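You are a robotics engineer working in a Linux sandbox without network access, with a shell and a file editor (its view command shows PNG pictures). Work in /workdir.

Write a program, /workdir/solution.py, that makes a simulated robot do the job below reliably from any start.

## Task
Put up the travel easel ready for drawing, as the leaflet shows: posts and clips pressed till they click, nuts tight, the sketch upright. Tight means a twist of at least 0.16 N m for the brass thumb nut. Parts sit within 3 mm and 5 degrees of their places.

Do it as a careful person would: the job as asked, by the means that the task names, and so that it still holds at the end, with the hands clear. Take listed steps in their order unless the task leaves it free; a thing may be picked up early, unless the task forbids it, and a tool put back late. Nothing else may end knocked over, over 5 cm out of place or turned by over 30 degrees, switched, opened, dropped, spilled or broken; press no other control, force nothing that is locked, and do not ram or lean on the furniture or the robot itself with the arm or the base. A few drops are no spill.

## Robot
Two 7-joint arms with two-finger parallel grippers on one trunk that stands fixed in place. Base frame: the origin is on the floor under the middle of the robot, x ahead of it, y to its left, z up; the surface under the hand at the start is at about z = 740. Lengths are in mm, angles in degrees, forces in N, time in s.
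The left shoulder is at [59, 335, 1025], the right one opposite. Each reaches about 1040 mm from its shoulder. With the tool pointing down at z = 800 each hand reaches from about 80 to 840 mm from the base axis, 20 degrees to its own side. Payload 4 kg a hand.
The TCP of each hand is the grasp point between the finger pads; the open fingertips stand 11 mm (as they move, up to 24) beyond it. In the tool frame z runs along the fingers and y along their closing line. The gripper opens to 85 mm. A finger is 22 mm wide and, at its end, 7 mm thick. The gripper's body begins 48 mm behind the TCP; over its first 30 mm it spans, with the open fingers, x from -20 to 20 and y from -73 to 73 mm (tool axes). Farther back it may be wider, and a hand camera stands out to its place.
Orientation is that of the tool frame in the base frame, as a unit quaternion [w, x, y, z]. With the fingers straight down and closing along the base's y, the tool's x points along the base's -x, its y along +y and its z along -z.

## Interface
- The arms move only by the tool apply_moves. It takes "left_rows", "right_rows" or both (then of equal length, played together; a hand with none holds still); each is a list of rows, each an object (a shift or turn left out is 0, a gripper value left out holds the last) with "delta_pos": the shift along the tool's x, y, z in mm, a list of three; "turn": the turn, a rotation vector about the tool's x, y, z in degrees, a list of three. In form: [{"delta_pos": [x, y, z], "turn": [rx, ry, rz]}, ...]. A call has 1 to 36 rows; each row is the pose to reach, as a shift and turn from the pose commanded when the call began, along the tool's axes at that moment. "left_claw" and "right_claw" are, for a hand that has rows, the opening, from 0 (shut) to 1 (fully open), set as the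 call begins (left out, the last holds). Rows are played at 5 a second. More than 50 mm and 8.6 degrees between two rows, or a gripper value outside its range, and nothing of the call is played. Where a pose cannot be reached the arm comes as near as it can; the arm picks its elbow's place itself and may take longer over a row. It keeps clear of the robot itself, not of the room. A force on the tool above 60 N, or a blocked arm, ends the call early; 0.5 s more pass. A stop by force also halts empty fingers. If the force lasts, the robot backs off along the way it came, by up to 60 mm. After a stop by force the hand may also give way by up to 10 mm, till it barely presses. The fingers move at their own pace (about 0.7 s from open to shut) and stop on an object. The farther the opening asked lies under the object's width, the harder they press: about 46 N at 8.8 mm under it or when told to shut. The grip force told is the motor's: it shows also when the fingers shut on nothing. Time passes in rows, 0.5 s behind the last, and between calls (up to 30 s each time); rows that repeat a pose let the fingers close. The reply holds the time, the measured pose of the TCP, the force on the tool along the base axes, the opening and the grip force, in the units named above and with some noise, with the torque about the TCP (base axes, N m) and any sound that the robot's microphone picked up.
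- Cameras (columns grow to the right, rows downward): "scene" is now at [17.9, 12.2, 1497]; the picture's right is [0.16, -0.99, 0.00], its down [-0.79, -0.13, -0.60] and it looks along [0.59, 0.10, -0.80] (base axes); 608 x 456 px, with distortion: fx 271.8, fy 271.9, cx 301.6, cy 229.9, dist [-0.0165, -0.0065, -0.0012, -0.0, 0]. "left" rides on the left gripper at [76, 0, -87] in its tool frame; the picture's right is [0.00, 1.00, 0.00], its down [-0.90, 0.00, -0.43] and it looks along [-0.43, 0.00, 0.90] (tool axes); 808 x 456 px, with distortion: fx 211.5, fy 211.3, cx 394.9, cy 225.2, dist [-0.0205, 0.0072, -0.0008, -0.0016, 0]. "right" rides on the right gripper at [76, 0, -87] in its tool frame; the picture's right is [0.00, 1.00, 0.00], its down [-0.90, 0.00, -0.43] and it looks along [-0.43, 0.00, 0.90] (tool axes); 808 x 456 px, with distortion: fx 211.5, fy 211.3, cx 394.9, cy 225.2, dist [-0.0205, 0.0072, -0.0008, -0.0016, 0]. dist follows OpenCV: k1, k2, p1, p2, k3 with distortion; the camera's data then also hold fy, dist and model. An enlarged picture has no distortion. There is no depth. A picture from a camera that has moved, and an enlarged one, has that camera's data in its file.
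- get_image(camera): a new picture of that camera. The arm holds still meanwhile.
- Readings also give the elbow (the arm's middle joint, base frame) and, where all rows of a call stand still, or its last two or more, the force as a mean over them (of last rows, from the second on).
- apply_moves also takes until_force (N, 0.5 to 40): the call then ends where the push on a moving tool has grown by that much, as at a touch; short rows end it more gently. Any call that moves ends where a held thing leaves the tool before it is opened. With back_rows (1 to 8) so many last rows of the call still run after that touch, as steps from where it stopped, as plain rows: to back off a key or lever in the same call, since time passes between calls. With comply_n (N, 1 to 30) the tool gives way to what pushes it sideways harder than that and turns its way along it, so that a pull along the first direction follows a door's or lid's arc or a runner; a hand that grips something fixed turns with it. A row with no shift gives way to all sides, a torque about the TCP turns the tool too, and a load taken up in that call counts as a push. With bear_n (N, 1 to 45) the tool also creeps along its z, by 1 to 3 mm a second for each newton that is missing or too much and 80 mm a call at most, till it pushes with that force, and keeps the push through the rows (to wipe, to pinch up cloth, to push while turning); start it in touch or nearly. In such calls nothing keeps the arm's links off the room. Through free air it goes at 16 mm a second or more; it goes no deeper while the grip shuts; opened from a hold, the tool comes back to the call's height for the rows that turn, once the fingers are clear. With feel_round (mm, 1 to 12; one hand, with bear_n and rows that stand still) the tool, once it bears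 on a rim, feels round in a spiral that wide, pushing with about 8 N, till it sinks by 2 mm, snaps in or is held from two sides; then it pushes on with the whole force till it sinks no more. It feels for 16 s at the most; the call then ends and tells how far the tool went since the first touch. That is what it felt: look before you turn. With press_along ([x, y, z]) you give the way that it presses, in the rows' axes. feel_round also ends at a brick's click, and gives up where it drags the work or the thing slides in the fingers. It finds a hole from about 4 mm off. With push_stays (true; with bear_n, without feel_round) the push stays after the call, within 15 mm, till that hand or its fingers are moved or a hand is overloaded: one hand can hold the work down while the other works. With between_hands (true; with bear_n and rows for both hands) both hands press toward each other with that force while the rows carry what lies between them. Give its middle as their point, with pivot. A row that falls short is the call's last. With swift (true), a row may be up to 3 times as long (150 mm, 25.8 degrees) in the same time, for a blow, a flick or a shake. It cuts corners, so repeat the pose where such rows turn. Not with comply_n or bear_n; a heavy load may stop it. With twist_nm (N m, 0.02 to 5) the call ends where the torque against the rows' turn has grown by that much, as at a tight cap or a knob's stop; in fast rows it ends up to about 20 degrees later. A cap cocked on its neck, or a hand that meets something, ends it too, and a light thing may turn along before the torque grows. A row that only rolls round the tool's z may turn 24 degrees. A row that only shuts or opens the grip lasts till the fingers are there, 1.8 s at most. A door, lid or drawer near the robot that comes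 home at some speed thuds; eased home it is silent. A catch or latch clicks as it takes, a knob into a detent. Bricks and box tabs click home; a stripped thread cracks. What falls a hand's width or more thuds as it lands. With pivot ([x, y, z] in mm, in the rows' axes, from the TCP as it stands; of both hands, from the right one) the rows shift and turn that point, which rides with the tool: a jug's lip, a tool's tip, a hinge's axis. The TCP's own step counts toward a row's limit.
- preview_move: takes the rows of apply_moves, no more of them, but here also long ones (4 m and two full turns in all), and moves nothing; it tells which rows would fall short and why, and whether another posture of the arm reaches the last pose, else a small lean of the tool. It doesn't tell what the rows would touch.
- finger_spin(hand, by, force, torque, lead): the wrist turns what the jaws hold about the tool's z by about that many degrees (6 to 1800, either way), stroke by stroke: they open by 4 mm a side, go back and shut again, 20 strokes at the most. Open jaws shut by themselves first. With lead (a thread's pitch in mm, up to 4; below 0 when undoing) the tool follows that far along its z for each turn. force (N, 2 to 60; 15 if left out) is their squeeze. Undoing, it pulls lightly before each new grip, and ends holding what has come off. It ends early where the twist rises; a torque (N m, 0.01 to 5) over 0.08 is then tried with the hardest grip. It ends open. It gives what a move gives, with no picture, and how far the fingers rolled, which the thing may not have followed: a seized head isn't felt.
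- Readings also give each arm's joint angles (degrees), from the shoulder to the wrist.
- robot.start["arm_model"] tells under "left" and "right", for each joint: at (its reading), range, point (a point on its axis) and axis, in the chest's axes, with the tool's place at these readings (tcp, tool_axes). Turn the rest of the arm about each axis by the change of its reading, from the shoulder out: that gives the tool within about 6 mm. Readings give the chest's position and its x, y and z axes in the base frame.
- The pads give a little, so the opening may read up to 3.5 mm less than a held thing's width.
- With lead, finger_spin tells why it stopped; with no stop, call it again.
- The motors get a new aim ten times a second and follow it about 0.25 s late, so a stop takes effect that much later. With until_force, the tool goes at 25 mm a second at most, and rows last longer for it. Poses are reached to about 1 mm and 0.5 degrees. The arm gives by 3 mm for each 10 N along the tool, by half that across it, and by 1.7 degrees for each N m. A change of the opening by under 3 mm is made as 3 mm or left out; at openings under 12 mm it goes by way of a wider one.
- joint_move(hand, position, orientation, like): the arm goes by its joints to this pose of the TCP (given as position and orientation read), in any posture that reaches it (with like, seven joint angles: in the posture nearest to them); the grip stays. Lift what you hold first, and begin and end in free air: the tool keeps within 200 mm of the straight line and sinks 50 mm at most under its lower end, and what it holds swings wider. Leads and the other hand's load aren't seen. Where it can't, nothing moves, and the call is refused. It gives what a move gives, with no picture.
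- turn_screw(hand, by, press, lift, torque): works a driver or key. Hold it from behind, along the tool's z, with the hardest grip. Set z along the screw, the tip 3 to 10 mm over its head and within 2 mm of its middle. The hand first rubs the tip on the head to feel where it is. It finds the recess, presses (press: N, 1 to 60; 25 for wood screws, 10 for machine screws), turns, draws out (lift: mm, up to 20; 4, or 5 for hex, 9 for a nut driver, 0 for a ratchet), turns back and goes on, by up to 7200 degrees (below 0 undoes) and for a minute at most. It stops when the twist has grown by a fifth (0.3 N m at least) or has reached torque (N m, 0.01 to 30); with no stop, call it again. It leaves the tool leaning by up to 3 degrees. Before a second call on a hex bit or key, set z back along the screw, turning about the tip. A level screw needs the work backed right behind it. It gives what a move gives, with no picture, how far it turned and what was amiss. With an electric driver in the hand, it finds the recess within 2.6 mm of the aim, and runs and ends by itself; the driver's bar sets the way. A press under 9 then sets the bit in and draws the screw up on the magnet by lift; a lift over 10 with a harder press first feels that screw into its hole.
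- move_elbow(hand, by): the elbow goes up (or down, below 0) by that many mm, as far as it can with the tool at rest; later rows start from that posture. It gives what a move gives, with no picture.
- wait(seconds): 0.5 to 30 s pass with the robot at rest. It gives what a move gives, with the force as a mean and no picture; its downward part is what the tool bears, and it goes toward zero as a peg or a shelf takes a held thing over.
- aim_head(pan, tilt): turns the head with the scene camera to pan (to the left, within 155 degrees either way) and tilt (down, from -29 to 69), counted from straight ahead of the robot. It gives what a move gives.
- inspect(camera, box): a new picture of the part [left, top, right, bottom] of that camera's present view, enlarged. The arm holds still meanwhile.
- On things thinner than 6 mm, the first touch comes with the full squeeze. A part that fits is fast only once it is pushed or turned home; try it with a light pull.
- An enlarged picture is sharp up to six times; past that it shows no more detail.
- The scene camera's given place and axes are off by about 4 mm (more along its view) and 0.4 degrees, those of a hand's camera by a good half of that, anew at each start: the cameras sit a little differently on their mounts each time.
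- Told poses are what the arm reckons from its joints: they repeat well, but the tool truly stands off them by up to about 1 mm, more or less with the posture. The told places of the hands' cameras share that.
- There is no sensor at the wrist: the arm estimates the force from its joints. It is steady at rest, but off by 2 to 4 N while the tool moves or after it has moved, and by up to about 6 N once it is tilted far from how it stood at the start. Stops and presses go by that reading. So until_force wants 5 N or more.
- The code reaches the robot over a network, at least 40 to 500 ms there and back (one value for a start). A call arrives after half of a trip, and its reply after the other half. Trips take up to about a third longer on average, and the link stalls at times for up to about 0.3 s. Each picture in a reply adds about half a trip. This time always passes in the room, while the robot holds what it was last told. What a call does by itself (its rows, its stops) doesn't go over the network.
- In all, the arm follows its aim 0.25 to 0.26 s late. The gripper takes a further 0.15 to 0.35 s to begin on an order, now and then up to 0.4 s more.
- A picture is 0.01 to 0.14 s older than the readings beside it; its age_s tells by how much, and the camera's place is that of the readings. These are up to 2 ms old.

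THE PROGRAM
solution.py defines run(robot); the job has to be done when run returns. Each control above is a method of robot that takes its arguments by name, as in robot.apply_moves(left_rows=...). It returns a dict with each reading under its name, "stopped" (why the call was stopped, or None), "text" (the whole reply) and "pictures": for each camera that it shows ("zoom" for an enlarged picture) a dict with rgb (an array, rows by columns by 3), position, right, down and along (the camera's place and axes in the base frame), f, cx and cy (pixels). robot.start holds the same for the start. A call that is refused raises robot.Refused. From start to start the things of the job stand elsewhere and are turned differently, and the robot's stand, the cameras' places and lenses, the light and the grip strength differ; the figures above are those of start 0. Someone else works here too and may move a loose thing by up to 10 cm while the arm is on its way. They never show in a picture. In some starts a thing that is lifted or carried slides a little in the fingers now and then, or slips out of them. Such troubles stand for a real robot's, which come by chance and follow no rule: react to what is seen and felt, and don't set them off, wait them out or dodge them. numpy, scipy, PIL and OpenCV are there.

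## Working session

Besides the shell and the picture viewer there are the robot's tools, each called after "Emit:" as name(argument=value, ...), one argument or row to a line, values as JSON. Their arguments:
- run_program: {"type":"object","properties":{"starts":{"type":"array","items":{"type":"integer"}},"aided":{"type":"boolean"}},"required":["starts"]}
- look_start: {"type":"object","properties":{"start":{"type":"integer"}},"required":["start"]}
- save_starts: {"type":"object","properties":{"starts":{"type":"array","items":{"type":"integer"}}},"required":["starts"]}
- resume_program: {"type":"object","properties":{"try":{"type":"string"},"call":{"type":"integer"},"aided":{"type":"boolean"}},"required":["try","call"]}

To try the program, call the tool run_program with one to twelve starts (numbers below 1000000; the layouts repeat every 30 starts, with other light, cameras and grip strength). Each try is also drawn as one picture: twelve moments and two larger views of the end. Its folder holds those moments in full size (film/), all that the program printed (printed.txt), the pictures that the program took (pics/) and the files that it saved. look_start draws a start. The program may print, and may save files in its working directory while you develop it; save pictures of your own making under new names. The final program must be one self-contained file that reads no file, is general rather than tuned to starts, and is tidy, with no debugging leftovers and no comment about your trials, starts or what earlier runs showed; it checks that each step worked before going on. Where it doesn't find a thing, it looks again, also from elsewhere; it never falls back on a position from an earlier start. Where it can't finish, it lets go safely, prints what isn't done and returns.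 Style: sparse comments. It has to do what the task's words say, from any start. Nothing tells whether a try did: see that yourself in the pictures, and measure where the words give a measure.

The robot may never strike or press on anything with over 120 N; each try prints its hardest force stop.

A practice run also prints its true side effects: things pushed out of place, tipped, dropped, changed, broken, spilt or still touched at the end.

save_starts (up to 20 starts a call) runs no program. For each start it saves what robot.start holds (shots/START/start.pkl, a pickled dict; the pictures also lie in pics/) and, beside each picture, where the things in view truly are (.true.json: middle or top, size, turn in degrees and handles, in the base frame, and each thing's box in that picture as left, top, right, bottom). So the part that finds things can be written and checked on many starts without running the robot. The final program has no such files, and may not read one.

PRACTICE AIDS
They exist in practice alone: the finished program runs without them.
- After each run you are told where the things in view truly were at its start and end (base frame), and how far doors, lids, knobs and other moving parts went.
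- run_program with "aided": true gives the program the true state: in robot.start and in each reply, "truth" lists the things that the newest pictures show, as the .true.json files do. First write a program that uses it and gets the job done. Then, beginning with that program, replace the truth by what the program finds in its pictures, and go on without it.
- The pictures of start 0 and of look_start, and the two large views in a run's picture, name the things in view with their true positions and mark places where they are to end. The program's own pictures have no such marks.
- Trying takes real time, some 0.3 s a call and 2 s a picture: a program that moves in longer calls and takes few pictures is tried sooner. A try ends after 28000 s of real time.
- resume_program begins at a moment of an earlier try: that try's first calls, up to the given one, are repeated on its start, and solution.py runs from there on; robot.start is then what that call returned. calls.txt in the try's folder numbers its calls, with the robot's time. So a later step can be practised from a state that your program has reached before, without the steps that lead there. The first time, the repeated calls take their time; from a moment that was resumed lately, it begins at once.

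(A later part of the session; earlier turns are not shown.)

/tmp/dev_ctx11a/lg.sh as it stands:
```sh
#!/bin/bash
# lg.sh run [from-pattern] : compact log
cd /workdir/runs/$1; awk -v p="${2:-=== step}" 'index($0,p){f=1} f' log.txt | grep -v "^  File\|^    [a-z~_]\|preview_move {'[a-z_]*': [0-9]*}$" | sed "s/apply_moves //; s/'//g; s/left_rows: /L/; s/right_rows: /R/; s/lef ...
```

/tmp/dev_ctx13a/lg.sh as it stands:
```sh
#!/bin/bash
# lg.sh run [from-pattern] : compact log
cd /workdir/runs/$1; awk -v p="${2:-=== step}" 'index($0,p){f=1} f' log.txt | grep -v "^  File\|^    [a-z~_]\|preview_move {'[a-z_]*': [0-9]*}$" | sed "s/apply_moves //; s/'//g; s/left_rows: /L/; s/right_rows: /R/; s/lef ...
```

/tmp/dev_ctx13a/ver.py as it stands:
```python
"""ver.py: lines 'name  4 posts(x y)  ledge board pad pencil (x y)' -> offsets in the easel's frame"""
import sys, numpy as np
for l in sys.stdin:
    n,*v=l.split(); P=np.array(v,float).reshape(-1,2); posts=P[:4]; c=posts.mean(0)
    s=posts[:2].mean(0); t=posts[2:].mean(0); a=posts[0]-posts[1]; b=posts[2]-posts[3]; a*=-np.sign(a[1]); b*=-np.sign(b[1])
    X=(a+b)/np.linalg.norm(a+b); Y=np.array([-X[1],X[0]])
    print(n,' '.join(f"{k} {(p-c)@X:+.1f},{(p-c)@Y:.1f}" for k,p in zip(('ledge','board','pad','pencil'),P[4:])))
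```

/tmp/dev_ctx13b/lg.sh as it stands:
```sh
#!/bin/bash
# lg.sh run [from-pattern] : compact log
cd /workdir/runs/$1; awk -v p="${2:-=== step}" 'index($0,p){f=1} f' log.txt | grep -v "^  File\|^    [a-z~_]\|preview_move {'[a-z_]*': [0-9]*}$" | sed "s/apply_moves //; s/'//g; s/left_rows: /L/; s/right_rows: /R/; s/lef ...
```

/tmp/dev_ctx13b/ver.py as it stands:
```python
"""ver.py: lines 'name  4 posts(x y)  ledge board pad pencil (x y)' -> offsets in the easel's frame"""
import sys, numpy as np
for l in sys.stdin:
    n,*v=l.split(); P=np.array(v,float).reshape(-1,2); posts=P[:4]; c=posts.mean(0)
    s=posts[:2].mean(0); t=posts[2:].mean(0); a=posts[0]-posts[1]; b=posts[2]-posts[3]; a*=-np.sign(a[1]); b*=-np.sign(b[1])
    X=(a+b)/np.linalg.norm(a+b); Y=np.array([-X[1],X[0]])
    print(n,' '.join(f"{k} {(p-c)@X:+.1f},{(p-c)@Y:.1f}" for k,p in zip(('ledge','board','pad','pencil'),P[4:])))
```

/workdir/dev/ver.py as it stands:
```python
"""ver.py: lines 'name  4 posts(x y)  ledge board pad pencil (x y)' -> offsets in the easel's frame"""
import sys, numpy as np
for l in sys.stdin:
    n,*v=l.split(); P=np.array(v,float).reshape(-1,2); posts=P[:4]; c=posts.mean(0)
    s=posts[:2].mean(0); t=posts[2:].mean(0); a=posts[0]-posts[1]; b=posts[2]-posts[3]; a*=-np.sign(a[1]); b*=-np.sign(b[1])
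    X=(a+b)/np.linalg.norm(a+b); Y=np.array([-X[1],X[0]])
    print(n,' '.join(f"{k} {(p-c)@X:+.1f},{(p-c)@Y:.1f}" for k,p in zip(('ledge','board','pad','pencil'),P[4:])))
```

Emit:
run_program(
  starts=[187,188,189,190,191,192,193,194,195,196],
)

```text
start 187: the program ran to its end; ended at 1225 s after 470 calls; force stops 0; side effects: none; picture: runs/033_start187/film.png
truly, at the start (base frame, mm): travel easel base middle [521.0, -5.0, 751.0], turned -88.0 degrees; easel cross rail middle [513.0, 221.0, 746.0], turned 7.0 degrees; sloping easel arm middle [540.0, -209.0, 762.0], turned -90.0 degrees; sloping easel arm middle [530.0, -253.0, 762.0], turned -88.0 degrees; easel ledge middle [543.0, 293.0, 752.0], turned -1.0 degrees; notched plywood board middle [504.0, 461.0, 824.0], turned -22.0 degrees; spiral drawing pad middle [482.0, 411.0, 820.0], turned -22.0 degrees; green drafting pencil middle [346.0, -18.0, 756.0], turned -100.0 degrees; blue gum eraser middle [381.0, -246.0, 753.0], turned 134.0 degrees; sealed sepia bottle middle [708.0, -420.0, 776.0], turned 12.0 degrees; short easel post middle [785.0, -236.0, 750.0], turned 175.0 degrees; short easel post middle [654.0, -108.0, 750.0], turned -143.0 degrees; tall easel post middle [506.0, -336.0, 804.0], turned 1.0 degrees; tall easel post middle [554.0, -336.0, 804.0], turned -89.0 degrees; brass thumb nut middle [391.0, -404.0, 746.0], turned -95.0 degrees; brass thumb nut middle [557.0, -433.0, 746.0], turned 54.0 degrees
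truly, at the end (base frame, mm): travel easel base middle [517.0, -4.0, 751.0], turned -87.0 degrees; easel cross rail middle [584.0, 34.0, 798.0], turned 93.0 degrees; sloping easel arm middle [514.0, -83.0, 845.0], turned -87.0 degrees; sloping easel arm middle [504.0, 146.0, 845.0], turned -87.0 degrees; easel ledge middle [441.0, 29.0, 820.0], turned -87.0 degrees; notched plywood board middle [537.0, 32.0, 850.0], turned -87.0 degrees; spiral drawing pad middle [528.0, 34.0, 859.0], turned -87.0 degrees; green drafting pencil middle [426.0, 28.0, 824.0], turned -87.0 degrees; blue gum eraser middle [509.0, -146.0, 763.0], turned 3.0 degrees; sealed sepia bottle middle [458.0, -148.0, 784.0], turned -12.0 degrees; short easel post middle [453.0, -86.0, 774.0], turned -87.0 degrees; short easel post middle [443.0, 144.0, 774.0], turned -87.0 degrees; tall easel post middle [578.0, 150.0, 806.0], turned -87.0 degrees; tall easel post middle [589.0, -80.0, 806.0], turned -87.0 degrees; brass thumb nut middle [443.0, -86.0, 832.0], turned -72.0 degrees; brass thumb nut middle [432.0, 143.0, 832.0], turned -29.0 degrees
the right short post: the short post did not come between the fingers
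The easel is ready.
on easel: 17, calls 470, real 1976 s

start 188: the program ran to its end; ended at 1157 s after 439 calls; force stops 0; side effects: none; picture: runs/033_start188/film.png
truly, at the start (base frame, mm): travel easel base middle [464.0, 109.0, 751.0], turned -90.0 degrees; easel cross rail middle [498.0, 318.0, 746.0], turned 2.0 degrees; sloping easel arm middle [500.0, -103.0, 762.0], turned -96.0 degrees; sloping easel arm middle [478.0, -152.0, 762.0], turned -90.0 degrees; easel ledge middle [426.0, 380.0, 752.0], turned 0.0 degrees; notched plywood board middle [512.0, 541.0, 824.0], turned -11.0 degrees; spiral drawing pad middle [501.0, 488.0, 820.0], turned -11.0 degrees; green drafting pencil middle [319.0, 4.0, 756.0], turned -89.0 degrees; blue gum eraser middle [308.0, -231.0, 753.0], turned 112.0 degrees; sealed sepia bottle middle [526.0, -268.0, 776.0], turned -69.0 degrees; short easel post middle [627.0, -341.0, 750.0], turned 88.0 degrees; short easel post middle [602.0, -41.0, 750.0], turned 30.0 degrees; tall easel post middle [510.0, -207.0, 804.0], turned 4.0 degrees; tall easel post middle [558.0, -204.0, 804.0], turned -86.0 degrees; brass thumb nut middle [368.0, -309.0, 746.0], turned -159.0 degrees; brass thumb nut middle [282.0, -134.0, 746.0], turned -41.0 degrees
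truly, at the end (base frame, mm): travel easel base middle [458.0, 110.0, 751.0], turned -90.0 degrees; easel cross rail middle [527.0, 146.0, 798.0], turned -90.0 degrees; sloping easel arm middle [451.0, 261.0, 845.0], turned -90.0 degrees; sloping easel arm middle [452.0, 31.0, 845.0], turned -90.0 degrees; easel ledge middle [383.0, 145.0, 820.0], turned -90.0 degrees; notched plywood board middle [479.0, 145.0, 850.0], turned -90.0 degrees; spiral drawing pad middle [470.0, 146.0, 859.0], turned -90.0 degrees; green drafting pencil middle [369.0, 146.0, 824.0], turned -90.0 degrees; blue gum eraser middle [444.0, -32.0, 763.0], turned 0.0 degrees; sealed sepia bottle middle [393.0, -31.0, 784.0], turned 29.0 degrees; short easel post middle [390.0, 261.0, 774.0], turned -89.0 degrees; short easel post middle [391.0, 31.0, 774.0], turned -90.0 degrees; tall easel post middle [526.0, 261.0, 806.0], turned -90.0 degrees; tall easel post middle [527.0, 31.0, 806.0], turned -90.0 degrees; brass thumb nut middle [380.0, 261.0, 832.0], turned -169.0 degrees; brass thumb nut middle [381.0, 31.0, 832.0], turned -53.0 degrees
The easel is ready.
on easel: 17, calls 439, real 1887 s

start 189: the program ran to its end; ended at 1177 s after 461 calls; force stops 0; side effects: none; picture: runs/033_start189/film.png
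truly, at the start (base frame, mm): travel easel base middle [564.0, -39.0, 751.0], turned -80.0 degrees; easel cross rail middle [520.0, 175.0, 746.0], turned 0.0 degrees; sloping easel arm middle [528.0, -250.0, 762.0], turned -90.0 degrees; sloping easel arm middle [477.0, -483.0, 762.0], turned -110.0 degrees; easel ledge middle [610.0, 235.0, 752.0], turned 1.0 degrees; notched plywood board middle [470.0, 402.0, 824.0], turned 5.0 degrees; spiral drawing pad middle [474.0, 348.0, 820.0], turned 5.0 degrees; green drafting pencil middle [361.0, -12.0, 756.0], turned -125.0 degrees; blue gum eraser middle [332.0, -436.0, 753.0], turned -91.0 degrees; sealed sepia bottle middle [331.0, -312.0, 776.0], turned -106.0 degrees; short easel post middle [418.0, -288.0, 750.0], turned 116.0 degrees; short easel post middle [647.0, -310.0, 750.0], turned 173.0 degrees; tall easel post middle [506.0, -365.0, 804.0], turned 0.0 degrees; tall easel post middle [554.0, -365.0, 804.0], turned -90.0 degrees; brass thumb nut middle [302.0, -117.0, 746.0], turned -142.0 degrees; brass thumb nut middle [377.0, -247.0, 746.0], turned -105.0 degrees
truly, at the end (base frame, mm): travel easel base middle [559.0, -41.0, 751.0], turned -78.0 degrees; easel cross rail middle [619.0, 8.0, 798.0], turned 102.0 degrees; sloping easel arm middle [522.0, 106.0, 845.0], turned -78.0 degrees; sloping easel arm middle [568.0, -120.0, 845.0], turned -79.0 degrees; easel ledge middle [479.0, -21.0, 820.0], turned -78.0 degrees; notched plywood board middle [573.0, -2.0, 850.0], turned -78.0 degrees; spiral drawing pad middle [564.0, -3.0, 859.0], turned -78.0 degrees; green drafting pencil middle [465.0, -25.0, 824.0], turned -78.0 degrees; blue gum eraser middle [574.0, -183.0, 763.0], turned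 -168.0 degrees; sealed sepia bottle middle [523.0, -193.0, 784.0], turned -76.0 degrees; short easel post middle [462.0, 93.0, 774.0], turned -78.0 degrees; short easel post middle [509.0, -132.0, 774.0], turned -78.0 degrees; tall easel post middle [596.0, 121.0, 806.0], turned -78.0 degrees; tall easel post middle [642.0, -105.0, 806.0], turned -78.0 degrees; brass thumb nut middle [499.0, -134.0, 832.0], turned 52.0 degrees; brass thumb nut middle [452.0, 91.0, 832.0], turned -80.0 degrees
The easel is ready.
on easel: 17, calls 461, real 2043 s

start 190: the program ran to its end; ended at 1305 s after 527 calls; force stops 1, the hardest at 60 N; side effects: none; picture: runs/033_start190/film.png
truly, at the start (base frame, mm): travel easel base middle [575.0, 58.0, 751.0], turned -98.0 degrees; easel cross rail middle [520.0, 275.0, 746.0], turned 0.0 degrees; sloping easel arm middle [472.0, -155.0, 762.0], turned -83.0 degrees; sloping easel arm middle [528.0, -202.0, 762.0], turned -90.0 degrees; easel ledge middle [566.0, 334.0, 752.0], turned 0.0 degrees; notched plywood board middle [467.0, 495.0, 824.0], turned 11.0 degrees; spiral drawing pad middle [476.0, 442.0, 820.0], turned 11.0 degrees; green drafting pencil middle [374.0, 155.0, 756.0], turned -79.0 degrees; blue gum eraser middle [713.0, -340.0, 753.0], turned 79.0 degrees; sealed sepia bottle middle [335.0, -218.0, 776.0], turned 140.0 degrees; short easel post middle [595.0, -331.0, 750.0], turned -150.0 degrees; short easel post middle [393.0, -268.0, 750.0], turned 12.0 degrees; tall easel post middle [517.0, -256.0, 804.0], turned -1.0 degrees; tall easel post middle [565.0, -257.0, 804.0], turned -91.0 degrees; brass thumb nut middle [698.0, -174.0, 746.0], turned -13.0 degrees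; brass thumb nut middle [328.0, -330.0, 746.0], turned -77.0 degrees
truly, at the end (base frame, mm): travel easel base middle [571.0, 60.0, 751.0], turned -97.0 degrees; easel cross rail middle [643.0, 87.0, 798.0], turned 83.0 degrees; sloping easel arm middle [582.0, 211.0, 845.0], turned -97.0 degrees; sloping easel arm middle [554.0, -18.0, 845.0], turned -97.0 degrees; easel ledge middle [501.0, 104.0, 820.0], turned -97.0 degrees; notched plywood board middle [596.0, 92.0, 850.0], turned -97.0 degrees; spiral drawing pad middle [587.0, 94.0, 859.0], turned -97.0 degrees; green drafting pencil middle [486.0, 106.0, 824.0], turned -97.0 degrees; blue gum eraser middle [539.0, -78.0, 763.0], turned 173.0 degrees; sealed sepia bottle middle [488.0, -72.0, 784.0], turned 166.0 degrees; short easel post middle [522.0, 218.0, 774.0], turned -96.0 degrees; short easel post middle [494.0, -10.0, 774.0], turned -97.0 degrees; tall easel post middle [657.0, 201.0, 806.0], turned -97.0 degrees; tall easel post middle [629.0, -27.0, 806.0], turned -97.0 degrees; brass thumb nut middle [511.0, 219.0, 832.0], turned -28.0 degrees; brass thumb nut middle [484.0, -9.0, 832.0], turned 7.0 degrees
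the left nut: it is not fast
The easel is ready.
on easel: 17, calls 527, real 2115 s

start 191: the program ran to its end; ended at 1366 s after 511 calls; force stops 0; side effects: none; picture: runs/033_start191/film.png
truly, at the start (base frame, mm): travel easel base middle [552.0, 45.0, 751.0], turned -89.0 degrees; easel cross rail middle [480.0, 272.0, 746.0], turned 2.0 degrees; sloping easel arm middle [373.0, 113.0, 762.0], turned 3.0 degrees; sloping easel arm middle [559.0, -181.0, 762.0], turned -94.0 degrees; easel ledge middle [515.0, 338.0, 752.0], turned 2.0 degrees; notched plywood board middle [483.0, 505.0, 824.0], turned 28.0 degrees; spiral drawing pad middle [507.0, 456.0, 820.0], turned 28.0 degrees; green drafting pencil middle [425.0, 29.0, 756.0], turned -89.0 degrees; blue gum eraser middle [541.0, -378.0, 753.0], turned 105.0 degrees; sealed sepia bottle middle [701.0, -55.0, 776.0], turned -91.0 degrees; short easel post middle [823.0, -130.0, 750.0], turned -70.0 degrees; short easel post middle [780.0, -182.0, 750.0], turned -73.0 degrees; tall easel post middle [534.0, -275.0, 804.0], turned -5.0 degrees; tall easel post middle [582.0, -279.0, 804.0], turned -95.0 degrees; brass thumb nut middle [634.0, -345.0, 746.0], turned -154.0 degrees; brass thumb nut middle [693.0, 117.0, 746.0], turned 56.0 degrees
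truly, at the end (base frame, mm): travel easel base middle [546.0, 47.0, 751.0], turned -88.0 degrees; easel cross rail middle [613.0, 85.0, 798.0], turned -88.0 degrees; sloping easel arm middle [534.0, 198.0, 845.0], turned -88.0 degrees; sloping easel arm middle [542.0, -32.0, 845.0], turned -88.0 degrees; easel ledge middle [470.0, 80.0, 820.0], turned -88.0 degrees; notched plywood board middle [566.0, 84.0, 850.0], turned -88.0 degrees; spiral drawing pad middle [557.0, 84.0, 859.0], turned -88.0 degrees; green drafting pencil middle [456.0, 79.0, 824.0], turned -88.0 degrees; blue gum eraser middle [536.0, -94.0, 763.0], turned -178.0 degrees; sealed sepia bottle middle [485.0, -96.0, 784.0], turned -85.0 degrees; short easel post middle [481.0, -34.0, 774.0], turned -88.0 degrees; short easel post middle [473.0, 196.0, 774.0], turned -87.0 degrees; tall easel post middle [609.0, 200.0, 806.0], turned -88.0 degrees; tall easel post middle [617.0, -30.0, 806.0], turned -88.0 degrees; brass thumb nut middle [463.0, 195.0, 832.0], turned 118.0 degrees; brass thumb nut middle [471.0, -35.0, 832.0], turned -7.0 degrees
The easel is ready.
on easel: 17, calls 511, real 2081 s

start 192: the program ran to its end; ended at 610 s after 339 calls; force stops 0; side effects: none; picture: runs/033_start192/film.png
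truly, at the start (base frame, mm): travel easel base middle [558.0, 123.0, 751.0], turned -89.0 degrees; easel cross rail middle [533.0, 340.0, 746.0], turned 7.0 degrees; sloping easel arm middle [585.0, -97.0, 762.0], turned -87.0 degrees; sloping easel arm middle [577.0, -142.0, 762.0], turned -87.0 degrees; easel ledge middle [616.0, 415.0, 752.0], turned 1.0 degrees; notched plywood board middle [675.0, 561.0, 824.0], turned -15.0 degrees; spiral drawing pad middle [660.0, 509.0, 820.0], turned -15.0 degrees; green drafting pencil middle [427.0, 136.0, 756.0], turned -91.0 degrees; blue gum eraser middle [366.0, -84.0, 753.0], turned 31.0 degrees; sealed sepia bottle middle [492.0, -299.0, 776.0], turned -162.0 degrees; short easel post middle [574.0, -340.0, 750.0], turned -159.0 degrees; short easel post middle [707.0, 67.0, 750.0], turned 51.0 degrees; tall easel post middle [580.0, -212.0, 804.0], turned -4.0 degrees; tall easel post middle [628.0, -215.0, 804.0], turned -94.0 degrees; brass thumb nut middle [401.0, -220.0, 746.0], turned 28.0 degrees; brass thumb nut middle [424.0, -117.0, 746.0], turned -71.0 degrees
truly, at the end (base frame, mm): travel easel base middle [558.0, 123.0, 751.0], turned -89.0 degrees; easel cross rail middle [398.0, 305.0, 757.0], turned 14.0 degrees; sloping easel arm middle [585.0, -97.0, 762.0], turned -87.0 degrees; sloping easel arm middle [577.0, -142.0, 762.0], turned -87.0 degrees; easel ledge middle [616.0, 415.0, 752.0], turned 1.0 degrees; notched plywood board middle [675.0, 561.0, 824.0], turned -15.0 degrees; spiral drawing pad middle [660.0, 509.0, 820.0], turned -15.0 degrees; green drafting pencil middle [427.0, 136.0, 756.0], turned -91.0 degrees; blue gum eraser middle [366.0, -84.0, 753.0], turned 31.0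 degrees; sealed sepia bottle middle [492.0, -299.0, 776.0], turned -162.0 degrees; short easel post middle [488.0, 273.0, 774.0], turned -89.0 degrees; short easel post middle [491.0, 43.0, 774.0], turned -89.0 degrees; tall easel post middle [624.0, 275.0, 806.0], turned -89.0 degrees; tall easel post middle [627.0, 45.0, 806.0], turned -89.0 degrees; brass thumb nut middle [401.0, -220.0, 746.0], turned 28.0 degrees; brass thumb nut middle [424.0, -117.0, 746.0], turned -71.0 degrees
the rail: the rail slipped out
the rail: the rail could not be gripped where it lay
the rail: the rail could not be gripped where it lay
the rail: the rail could not be gripped where it lay
the rail: the rail could not be gripped where it lay
the rail: the rail could not be gripped where it lay
the rail: the rail could not be gripped where it lay
the rail: the rail could not be gripped where it lay
Not done: the rail, the left arm, the right arm, the ledge, the left nut, the right nut, the board, the pad, the left clip, the right clip, the eraser, the bottle, the pencil.
on easel: 4, calls 339, real 777 s

start 193: the program ran to its end; ended at 1267 s after 486 calls; force stops 0; side effects: none; picture: runs/033_start193/film.png
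truly, at the start (base frame, mm): travel easel base middle [504.0, -3.0, 751.0], turned -98.0 degrees; easel cross rail middle [510.0, 224.0, 746.0], turned 7.0 degrees; sloping easel arm middle [270.0, -74.0, 762.0], turned -180.0 degrees; sloping easel arm middle [478.0, -252.0, 762.0], turned -90.0 degrees; easel ledge middle [463.0, 312.0, 752.0], turned 1.0 degrees; notched plywood board middle [412.0, 455.0, 824.0], turned -5.0 degrees; spiral drawing pad middle [407.0, 401.0, 820.0], turned -5.0 degrees; green drafting pencil middle [338.0, 60.0, 756.0], turned -87.0 degrees; blue gum eraser middle [293.0, -328.0, 753.0], turned -148.0 degrees; sealed sepia bottle middle [676.0, -402.0, 776.0], turned -153.0 degrees; short easel post middle [635.0, -238.0, 750.0], turned 44.0 degrees; short easel post middle [406.0, -420.0, 750.0], turned 112.0 degrees; tall easel post middle [458.0, -306.0, 804.0], turned 2.0 degrees; tall easel post middle [506.0, -305.0, 804.0], turned -88.0 degrees; brass thumb nut middle [326.0, -146.0, 746.0], turned 128.0 degrees; brass thumb nut middle [295.0, -243.0, 746.0], turned 111.0 degrees
truly, at the end (base frame, mm): travel easel base middle [496.0, 1.0, 751.0], turned -96.0 degrees; easel cross rail middle [568.0, 30.0, 798.0], turned -96.0 degrees; sloping easel arm middle [505.0, 152.0, 845.0], turned -96.0 degrees; sloping easel arm middle [481.0, -77.0, 845.0], turned -96.0 degrees; easel ledge middle [425.0, 44.0, 820.0], turned -96.0 degrees; notched plywood board middle [521.0, 34.0, 850.0], turned -96.0 degrees; spiral drawing pad middle [512.0, 37.0, 859.0], turned -96.0 degrees; green drafting pencil middle [411.0, 46.0, 824.0], turned -96.0 degrees; blue gum eraser middle [466.0, -137.0, 763.0], turned 174.0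 degrees; sealed sepia bottle middle [417.0, -132.0, 784.0], turned -6.0 degrees; short easel post middle [444.0, 158.0, 774.0], turned -96.0 degrees; short easel post middle [421.0, -70.0, 774.0], turned -96.0 degrees; tall easel post middle [579.0, 145.0, 806.0], turned -95.0 degrees; tall easel post middle [556.0, -84.0, 806.0], turned -96.0 degrees; brass thumb nut middle [434.0, 160.0, 832.0], turned 94.0 degrees; brass thumb nut middle [410.0, -69.0, 832.0], turned 119.0 degrees
the bottle: the bottle slipped out
The easel is ready.
on easel: 17, calls 486, real 2023 s

start 194: the program ran to its end; ended at 2090 s after 821 calls; force stops 0; side effects: ez clip0 is still touched; picture: runs/033_start194/film.png
truly, at the start (base frame, mm): travel easel base middle [469.0, 147.0, 751.0], turned -89.0 degrees; easel cross rail middle [417.0, 361.0, 746.0], turned -173.0 degrees; sloping easel arm middle [265.0, -50.0, 762.0], turned 178.0 degrees; sloping easel arm middle [429.0, -105.0, 762.0], turned -90.0 degrees; easel ledge middle [497.0, 448.0, 752.0], turned -2.0 degrees; notched plywood board middle [547.0, 578.0, 824.0], turned 7.0 degrees; spiral drawing pad middle [553.0, 524.0, 820.0], turned 7.0 degrees; green drafting pencil middle [321.0, 187.0, 756.0], turned -103.0 degrees; blue gum eraser middle [615.0, 65.0, 753.0], turned 23.0 degrees; sealed sepia bottle middle [374.0, -325.0, 776.0], turned 117.0 degrees; short easel post middle [302.0, -249.0, 750.0], turned 14.0 degrees; short easel post middle [619.0, 141.0, 750.0], turned -95.0 degrees; tall easel post middle [479.0, -171.0, 804.0], turned -13.0 degrees; tall easel post middle [525.0, -182.0, 804.0], turned -103.0 degrees; brass thumb nut middle [431.0, -352.0, 746.0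], turned -135.0 degrees; brass thumb nut middle [449.0, -61.0, 746.0], turned 66.0 degrees
truly, at the end (base frame, mm): travel easel base middle [466.0, 144.0, 751.0], turned -87.0 degrees; easel cross rail middle [532.0, 183.0, 798.0], turned 93.0 degrees; sloping easel arm middle [450.0, 294.0, 845.0], turned -87.0 degrees; sloping easel arm middle [464.0, 65.0, 845.0], turned -87.0 degrees; easel ledge middle [389.0, 175.0, 820.0], turned -87.0 degrees; notched plywood board middle [485.0, 180.0, 850.0], turned -87.0 degrees; spiral drawing pad middle [476.0, 182.0, 859.0], turned -87.0 degrees; green drafting pencil middle [321.0, 187.0, 756.0], turned -103.0 degrees; blue gum eraser middle [615.0, 65.0, 753.0], turned 23.0 degrees; sealed sepia bottle middle [374.0, -325.0, 776.0], turned 117.0 degrees; short easel post middle [403.0, 61.0, 774.0], turned -87.0 degrees; short easel post middle [389.0, 291.0, 774.0], turned -86.0 degrees; tall easel post middle [525.0, 299.0, 806.0], turned -86.0 degrees; tall easel post middle [538.0, 69.0, 806.0], turned -87.0 degrees; brass thumb nut middle [392.0, 60.0, 832.0], turned -121.0 degrees; brass thumb nut middle [379.0, 290.0, 832.0], turned 34.0 degrees
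the right short post: the short post did not come between the fingers
the right nut: the nut slipped out
the left clip: it is not in its place
the left clip: the clip is not where it was
the left clip: the clip is not where it was
the left clip: the clip is not where it was
the left clip: the clip is not where it was
the left clip: the clip does not go on
the left clip: the left hand stopped short: None
the left clip: the left hand stopped short: None
Not done: the left clip, the right clip, the eraser, the bottle, the pencil.
on easel: 12, calls 821, real 2947 s

start 195: the program ran to its end; ended at 1209 s after 455 calls; force stops 0; side effects: none; picture: runs/033_start195/film.png
truly, at the start (base frame, mm): travel easel base middle [420.0, 159.0, 751.0], turned -90.0 degrees; easel cross rail middle [451.0, 396.0, 746.0], turned 6.0 degrees; sloping easel arm middle [547.0, 75.0, 762.0], turned -1.0 degrees; sloping easel arm middle [255.0, -55.0, 762.0], turned -32.0 degrees; easel ledge middle [331.0, 467.0, 752.0], turned -179.0 degrees; notched plywood board middle [456.0, 613.0, 824.0], turned 11.0 degrees; spiral drawing pad middle [465.0, 560.0, 820.0], turned 11.0 degrees; green drafting pencil middle [252.0, 209.0, 756.0], turned -67.0 degrees; blue gum eraser middle [352.0, -59.0, 753.0], turned 26.0 degrees; sealed sepia bottle middle [660.0, -222.0, 776.0], turned 53.0 degrees; short easel post middle [415.0, -87.0, 750.0], turned 109.0 degrees; short easel post middle [572.0, -251.0, 750.0], turned -155.0 degrees; tall easel post middle [390.0, -185.0, 804.0], turned -3.0 degrees; tall easel post middle [438.0, -188.0, 804.0], turned -93.0 degrees; brass thumb nut middle [238.0, 72.0, 746.0], turned -13.0 degrees; brass thumb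 nut middle [536.0, -77.0, 746.0], turned 158.0 degrees
truly, at the end (base frame, mm): travel easel base middle [414.0, 159.0, 751.0], turned -90.0 degrees; easel cross rail middle [482.0, 196.0, 798.0], turned 90.0 degrees; sloping easel arm middle [408.0, 80.0, 845.0], turned -90.0 degrees; sloping easel arm middle [406.0, 310.0, 845.0], turned -90.0 degrees; easel ledge middle [339.0, 194.0, 820.0], turned -90.0 degrees; notched plywood board middle [435.0, 194.0, 850.0], turned -90.0 degrees; spiral drawing pad middle [426.0, 195.0, 859.0], turned -90.0 degrees; green drafting pencil middle [325.0, 194.0, 824.0], turned -90.0 degrees; blue gum eraser middle [400.0, 17.0, 763.0], turned 0.0 degrees; sealed sepia bottle middle [350.0, 17.0, 784.0], turned -15.0 degrees; short easel post middle [345.0, 309.0, 774.0], turned -90.0 degrees; short easel post middle [347.0, 79.0, 774.0], turned -90.0 degrees; tall easel post middle [481.0, 310.0, 806.0], turned -90.0 degrees; tall easel post middle [483.0, 80.0, 806.0], turned -90.0 degrees; brass thumb nut middle [337.0, 79.0, 832.0], turned -150.0 degrees; brass thumb nut middle [335.0, 309.0, 832.0], turned 60.0 degrees
the bottle: the bottle slipped out
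The easel is ready.
on easel: 17, calls 455, real 1904 s

start 196: the program ran to its end; ended at 1463 s after 549 calls; force stops 0; side effects: none; picture: runs/033_start196/film.png
truly, at the start (base frame, mm): travel easel base middle [610.0, 50.0, 751.0], turned -87.0 degrees; easel cross rail middle [561.0, 267.0, 746.0], turned 0.0 degrees; sloping easel arm middle [578.0, -150.0, 762.0], turned -90.0 degrees; sloping easel arm middle [534.0, -197.0, 762.0], turned -92.0 degrees; easel ledge middle [496.0, 339.0, 752.0], turned 2.0 degrees; notched plywood board middle [531.0, 504.0, 824.0], turned -22.0 degrees; spiral drawing pad middle [510.0, 454.0, 820.0], turned -22.0 degrees; green drafting pencil middle [447.0, 54.0, 756.0], turned -70.0 degrees; blue gum eraser middle [390.0, 77.0, 753.0], turned -94.0 degrees; sealed sepia bottle middle [713.0, -323.0, 776.0], turned -168.0 degrees; short easel post middle [623.0, -428.0, 750.0], turned -169.0 degrees; short easel post middle [424.0, -101.0, 750.0], turned 37.0 degrees; tall easel post middle [553.0, -253.0, 804.0], turned -3.0 degrees; tall easel post middle [601.0, -255.0, 804.0], turned -93.0 degrees; brass thumb nut middle [433.0, 211.0, 746.0], turned 23.0 degrees; brass thumb nut middle [406.0, -183.0, 746.0], turned -113.0 degrees
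truly, at the end (base frame, mm): travel easel base middle [604.0, 53.0, 751.0], turned -85.0 degrees; easel cross rail middle [668.0, 94.0, 798.0], turned 94.0 degrees; sloping easel arm middle [585.0, 203.0, 845.0], turned -85.0 degrees; sloping easel arm middle [603.0, -27.0, 845.0], turned -85.0 degrees; easel ledge middle [526.0, 82.0, 820.0], turned -85.0 degrees; notched plywood board middle [622.0, 90.0, 850.0], turned -85.0 degrees; spiral drawing pad middle [613.0, 90.0, 859.0], turned -85.0 degrees; green drafting pencil middle [512.0, 81.0, 824.0], turned -85.0 degrees; blue gum eraser middle [601.0, -90.0, 763.0], turned 5.0 degrees; sealed sepia bottle middle [549.0, -93.0, 784.0], turned 114.0 degrees; short easel post middle [542.0, -32.0, 774.0], turned -86.0 degrees; short easel post middle [524.0, 198.0, 774.0], turned -85.0 degrees; tall easel post middle [659.0, 208.0, 806.0], turned -85.0 degrees; tall easel post middle [678.0, -21.0, 806.0], turned -86.0 degrees; brass thumb nut middle [514.0, 197.0, 832.0], turned -118.0 degrees; brass thumb nut middle [532.0, -32.0, 832.0], turned -164.0 degrees
the right nut: the nut slipped out
the bottle: the bottle slipped out
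The easel is ready.
on easel: 17, calls 549, real 2156 s
```

```bash
cd /workdir/dev; python ver.py <<'EOF'
187 453 -86 443 144 578 150 589 -80 441 29 537 32 528 34 426 28
188 390 261 391 31 526 261 527 31 383 145 479 145 470 146 369 146
189 462 93 509 -132 596 121 642 -105 479 -21 573 -2 564 -3 465 -25
190 522 218 494 -10 657 201 629 -27 501 104 596 92 587 94 486 106
191 481 -34 473 196 609 200 617 -30 470 80 566 84 557 84 456 79
193 444 158 421 -70 579 145 556 -84 425 44 521 34 512 37 411 46
195 345 309 347 79 481 310 483 80 339 194 435 194 426 195 325 194
196 542 -32 524 198 659 208 678 -21 526 82 622 90 613 90 512 81
EOF
./lg.sh 033_start192 "=== step 4" 200 | grep -v "inspect\|aim_head" | head -60
```

```text
187 ledge -0.4,-74.8 board +1.0,21.2 pad -1.4,12.3 pencil -0.1,-89.8
188 ledge +0.7,-75.5 board +1.1,20.5 pad +0.0,11.5 pencil -0.4,-89.5
189 ledge +0.1,-74.8 board +0.5,21.1 pad -0.3,12.1 pencil +1.2,-89.3
190 ledge +0.6,-75.0 board +1.0,20.8 pad +0.1,11.6 pencil +0.5,-90.1
191 ledge +0.4,-75.1 board -0.3,21.0 pad -0.6,12.0 pencil +0.9,-89.1
193 ledge +0.8,-75.3 board +1.1,21.2 pad -1.0,12.0 pencil +0.2,-89.4
195 ledge -0.2,-75.0 board +0.7,21.0 pad -0.4,12.0 pencil -0.3,-89.0
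196 ledge +0.2,-75.0 board -0.0,21.3 pad -0.8,12.4 pencil +0.1,-89.0
=== step 4 the rail call 154 real 462
> put the rail
> attempt the rail 
   plan rail at [533. 342. 746.] up [  0   0 100] cost 0.6 0.2s [(0, 1, L, 0, 0.3, 0.3)]
> take left rail   
> send_home right
   #156 {R17, claw: 1.0} t316 p[398.6,-569.2,1032.4] F[1.4,-0.3,0.2] w84.9 g0.1 j[-73,24,-55,90,20,77,6]
   #157 {R2} t317 p[400.2,-569.5,1029.9] F[0.9,-0.4,1.6] w84.9 g0.2 j[-72,24,-55,89,20,77,6]
   #158 joint_move {hand: right, position: [400.0, -570.0, 1030.0], orientation: [-0.0, 1.0, -0.08, -0.0], like: [-35, 20, 0, 88, 0, 72, 26]} t321 p[400.1,-570.3,1030.2] F[1.4,0.5,0.4] w84.9 g0.1 j[-3
   #160 {L11, claw: 1.0} t324 p[561.0,344.6,835.8] F[-1.9,-0.2,-1.7] w85.1 g0.0 j[-3,39,-2,92,2,49,-6]
   #162 {L5, claw: 0.52} t326 p[559.9,344.3,797.1] F[-0.6,0.6,-2.2] w44.4 g0.1 j[-3,42,-2,94,2,43,-7]
   #163 {L13, until_force: 9} t329 p[560.3,344.8,765.1] F[0.4,-0.8,-2.6] w44.4 g0.0 j[-3,46,-2,95,2,40,-7]
     feel left -0.0
   #164 {L1, claw: 0.0} t331 p[560.4,344.8,765.2] F[0.4,-0.5,-1.1] w34.0 g39.8 j[-3,46,-2,95,2,40,-7]
   #165 {L5} t333 p[560.4,345.4,800.0] F[-0.4,2.1,-2.6] w34.0 g40.1 j[-4,42,-3,94,3,44,-8]
     fits 1.00/0.90
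     took True [-28.   -0.1  25.3] r[-179.9   -0.3    0.4]
> insert left the rail
   #167 {L20} t335 p[569.5,316.1,932.3] F[0.0,0.1,-0.9] w0.0 g32.6 j[-3,33,-7,83,4,65,1] STOP stopped in row 6 (left hand): the held thing left the tool; the commanded pose is now the measured one | s
! insert: the rail slipped out
! attempt: the rail slipped out
> attempt the rail 
> check the rail
   #169 {L13, claw: 1.0} t339 p[625.5,107.3,996.1] F[-0.3,0.8,-2.4] w85.1 g0.1 j[0,44,-32,58,8,76,65]
> measure_easel  
     fits 0.89/0.92 0.89/0.92 0.51/0.87 0.50/0.88 0.89/0.92 0.35/0.86
     easel [558.  161.  740.4] r[  0.1   0.1 -89. ]
     fits 0.89/0.92 0.89/0.92 0.51/0.87 0.50/0.88 0.89/0.92 0.35/0.86 0.17/0.55 0.17/0.55 0.34/0.52 0.38/0.51 0.30/0.53 0.40/0.50 0.39/0.51
     check the rail off inf [-0.9 -0.  -0.5  0.1 -0.6 -0. ] 0.39 0.51
> find_lost 
> survey 
> send_home left
   #172 {L15, claw: 1.0} t344 p[401.4,570.8,1029.8] F[-1.3,-0.7,-2.9] w85.1 g0.0 j[-37,16,-2,90,1,74,26]
   #181 {L15, claw: 1.0} t355 p[552.9,272.2,970.7] F[-0.9,0.4,-4.1] w85.1 g0.0 j[-23,33,-33,83,2,66,84]
   plan rail at [553. 332. 757.] up [  0 100   0] cost inf 0.3s []
   plan rail at [553. 332. 757.] up [  0 100   0] cost inf 1.1s []
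> drag rail
   #185 {L21, claw: 0.0} t363 p[552.1,332.8,873.4] F[-1.4,0.2,-1.2] w0.0 g20.7 j[8,35,14,92,-10,54,-52]
   #186 {L4} t364 p[552.7,331.7,811.0] F[-0.2,0.6,-1.8] w0.0 g21.0 j[8,41,12,96,-11,45,-50]
   #187 {L8, until_force: 6} t367 p[553.5,332.0,798.3] F[0.7,1.2,2.9] w0.0 g20.9 j[7,42,12,96,-12,44,-49]
     feel left 2.8
   #188 {L6, bear_n: 5.2, press_along: [0.01, 0.0, 1.0]} t369 p[553.5,332.0,798.3] F[-0.4,1.1,5.1] w0.0 g30.0 j[7,42,12,96,-12,44,-49]
   #189 {L8, until_force: 16} t371 p[527.4,320.9,798.4] F[-0.5,2.2,6.1] w0.0 g30.0 j[8,40,12,101,-12,40,-50]
   #190 {L6} t373 p[526.1,320.3,864.7] F[0.4,0.5,-1.6] w0.0 g21.3 j[10,33,13,98,-10,50,-52]
   #191 {L2} t374 p[527.1,322.0,868.8] F[-0.1,1.5,-2.0] w0.0 g20.9 j[10,33,14,98,-10,50,-52]
! attempt: the rail could not be gripped where it lay
> attempt the rail 
> find_lost 
> survey 
> send_home left
   #193 {L11, claw: 1.0} t377 p[398.7,569.9,1030.2] F[-0.2,0.1,-1.1] w85.1 g0.1 j[-28,16,10,91,-3,73,29]
   #202 {L15, claw: 1.0} t385 p[527.4,261.3,970.1] F[-1.0,0.2,-2.4] w85.1 g0.1 j[-15,27,-20,89,-6,64,90]
   plan rail at [526. 321. 757.] up [  0 100   0] cost inf 0.3s []
   plan rail at [526. 321. 757.] up [  0 100   0] cost inf 1.1s []
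> drag rail
   #206 {L21, claw: 0.0} t393 p[525.2,321.4,874.2] F[-0.8,0.5,-3.4] w0.0 g32.2 j[16,33,22,98,-16,52,-47]
   #207 {L4} t394 p[526.0,320.8,811.3] F[-2.1,0.7,-0.2] w0.0 g32.1 j[14,39,20,101,-18,44,-45]
   #208 {L9, until_force: 6} t397 p[526.4,320.4,798.3] F[0.0,1.0,-1.6] w0.0 g32.3 j[14,40,20,102,-19,42,-45] STOP stopped in row 9 (left hand): the force on the tool changed by as much as was asked; t
     feel left 2.8
   #209 {L6, bear_n: 6.8, press_along: [0.0, 0.0, 1.0]} t399 p[526.5,320.5,798.2] F[-2.4,1.4,6.9] w0.0 g30.2 j[14,40,20,102,-19,42,-45]
```

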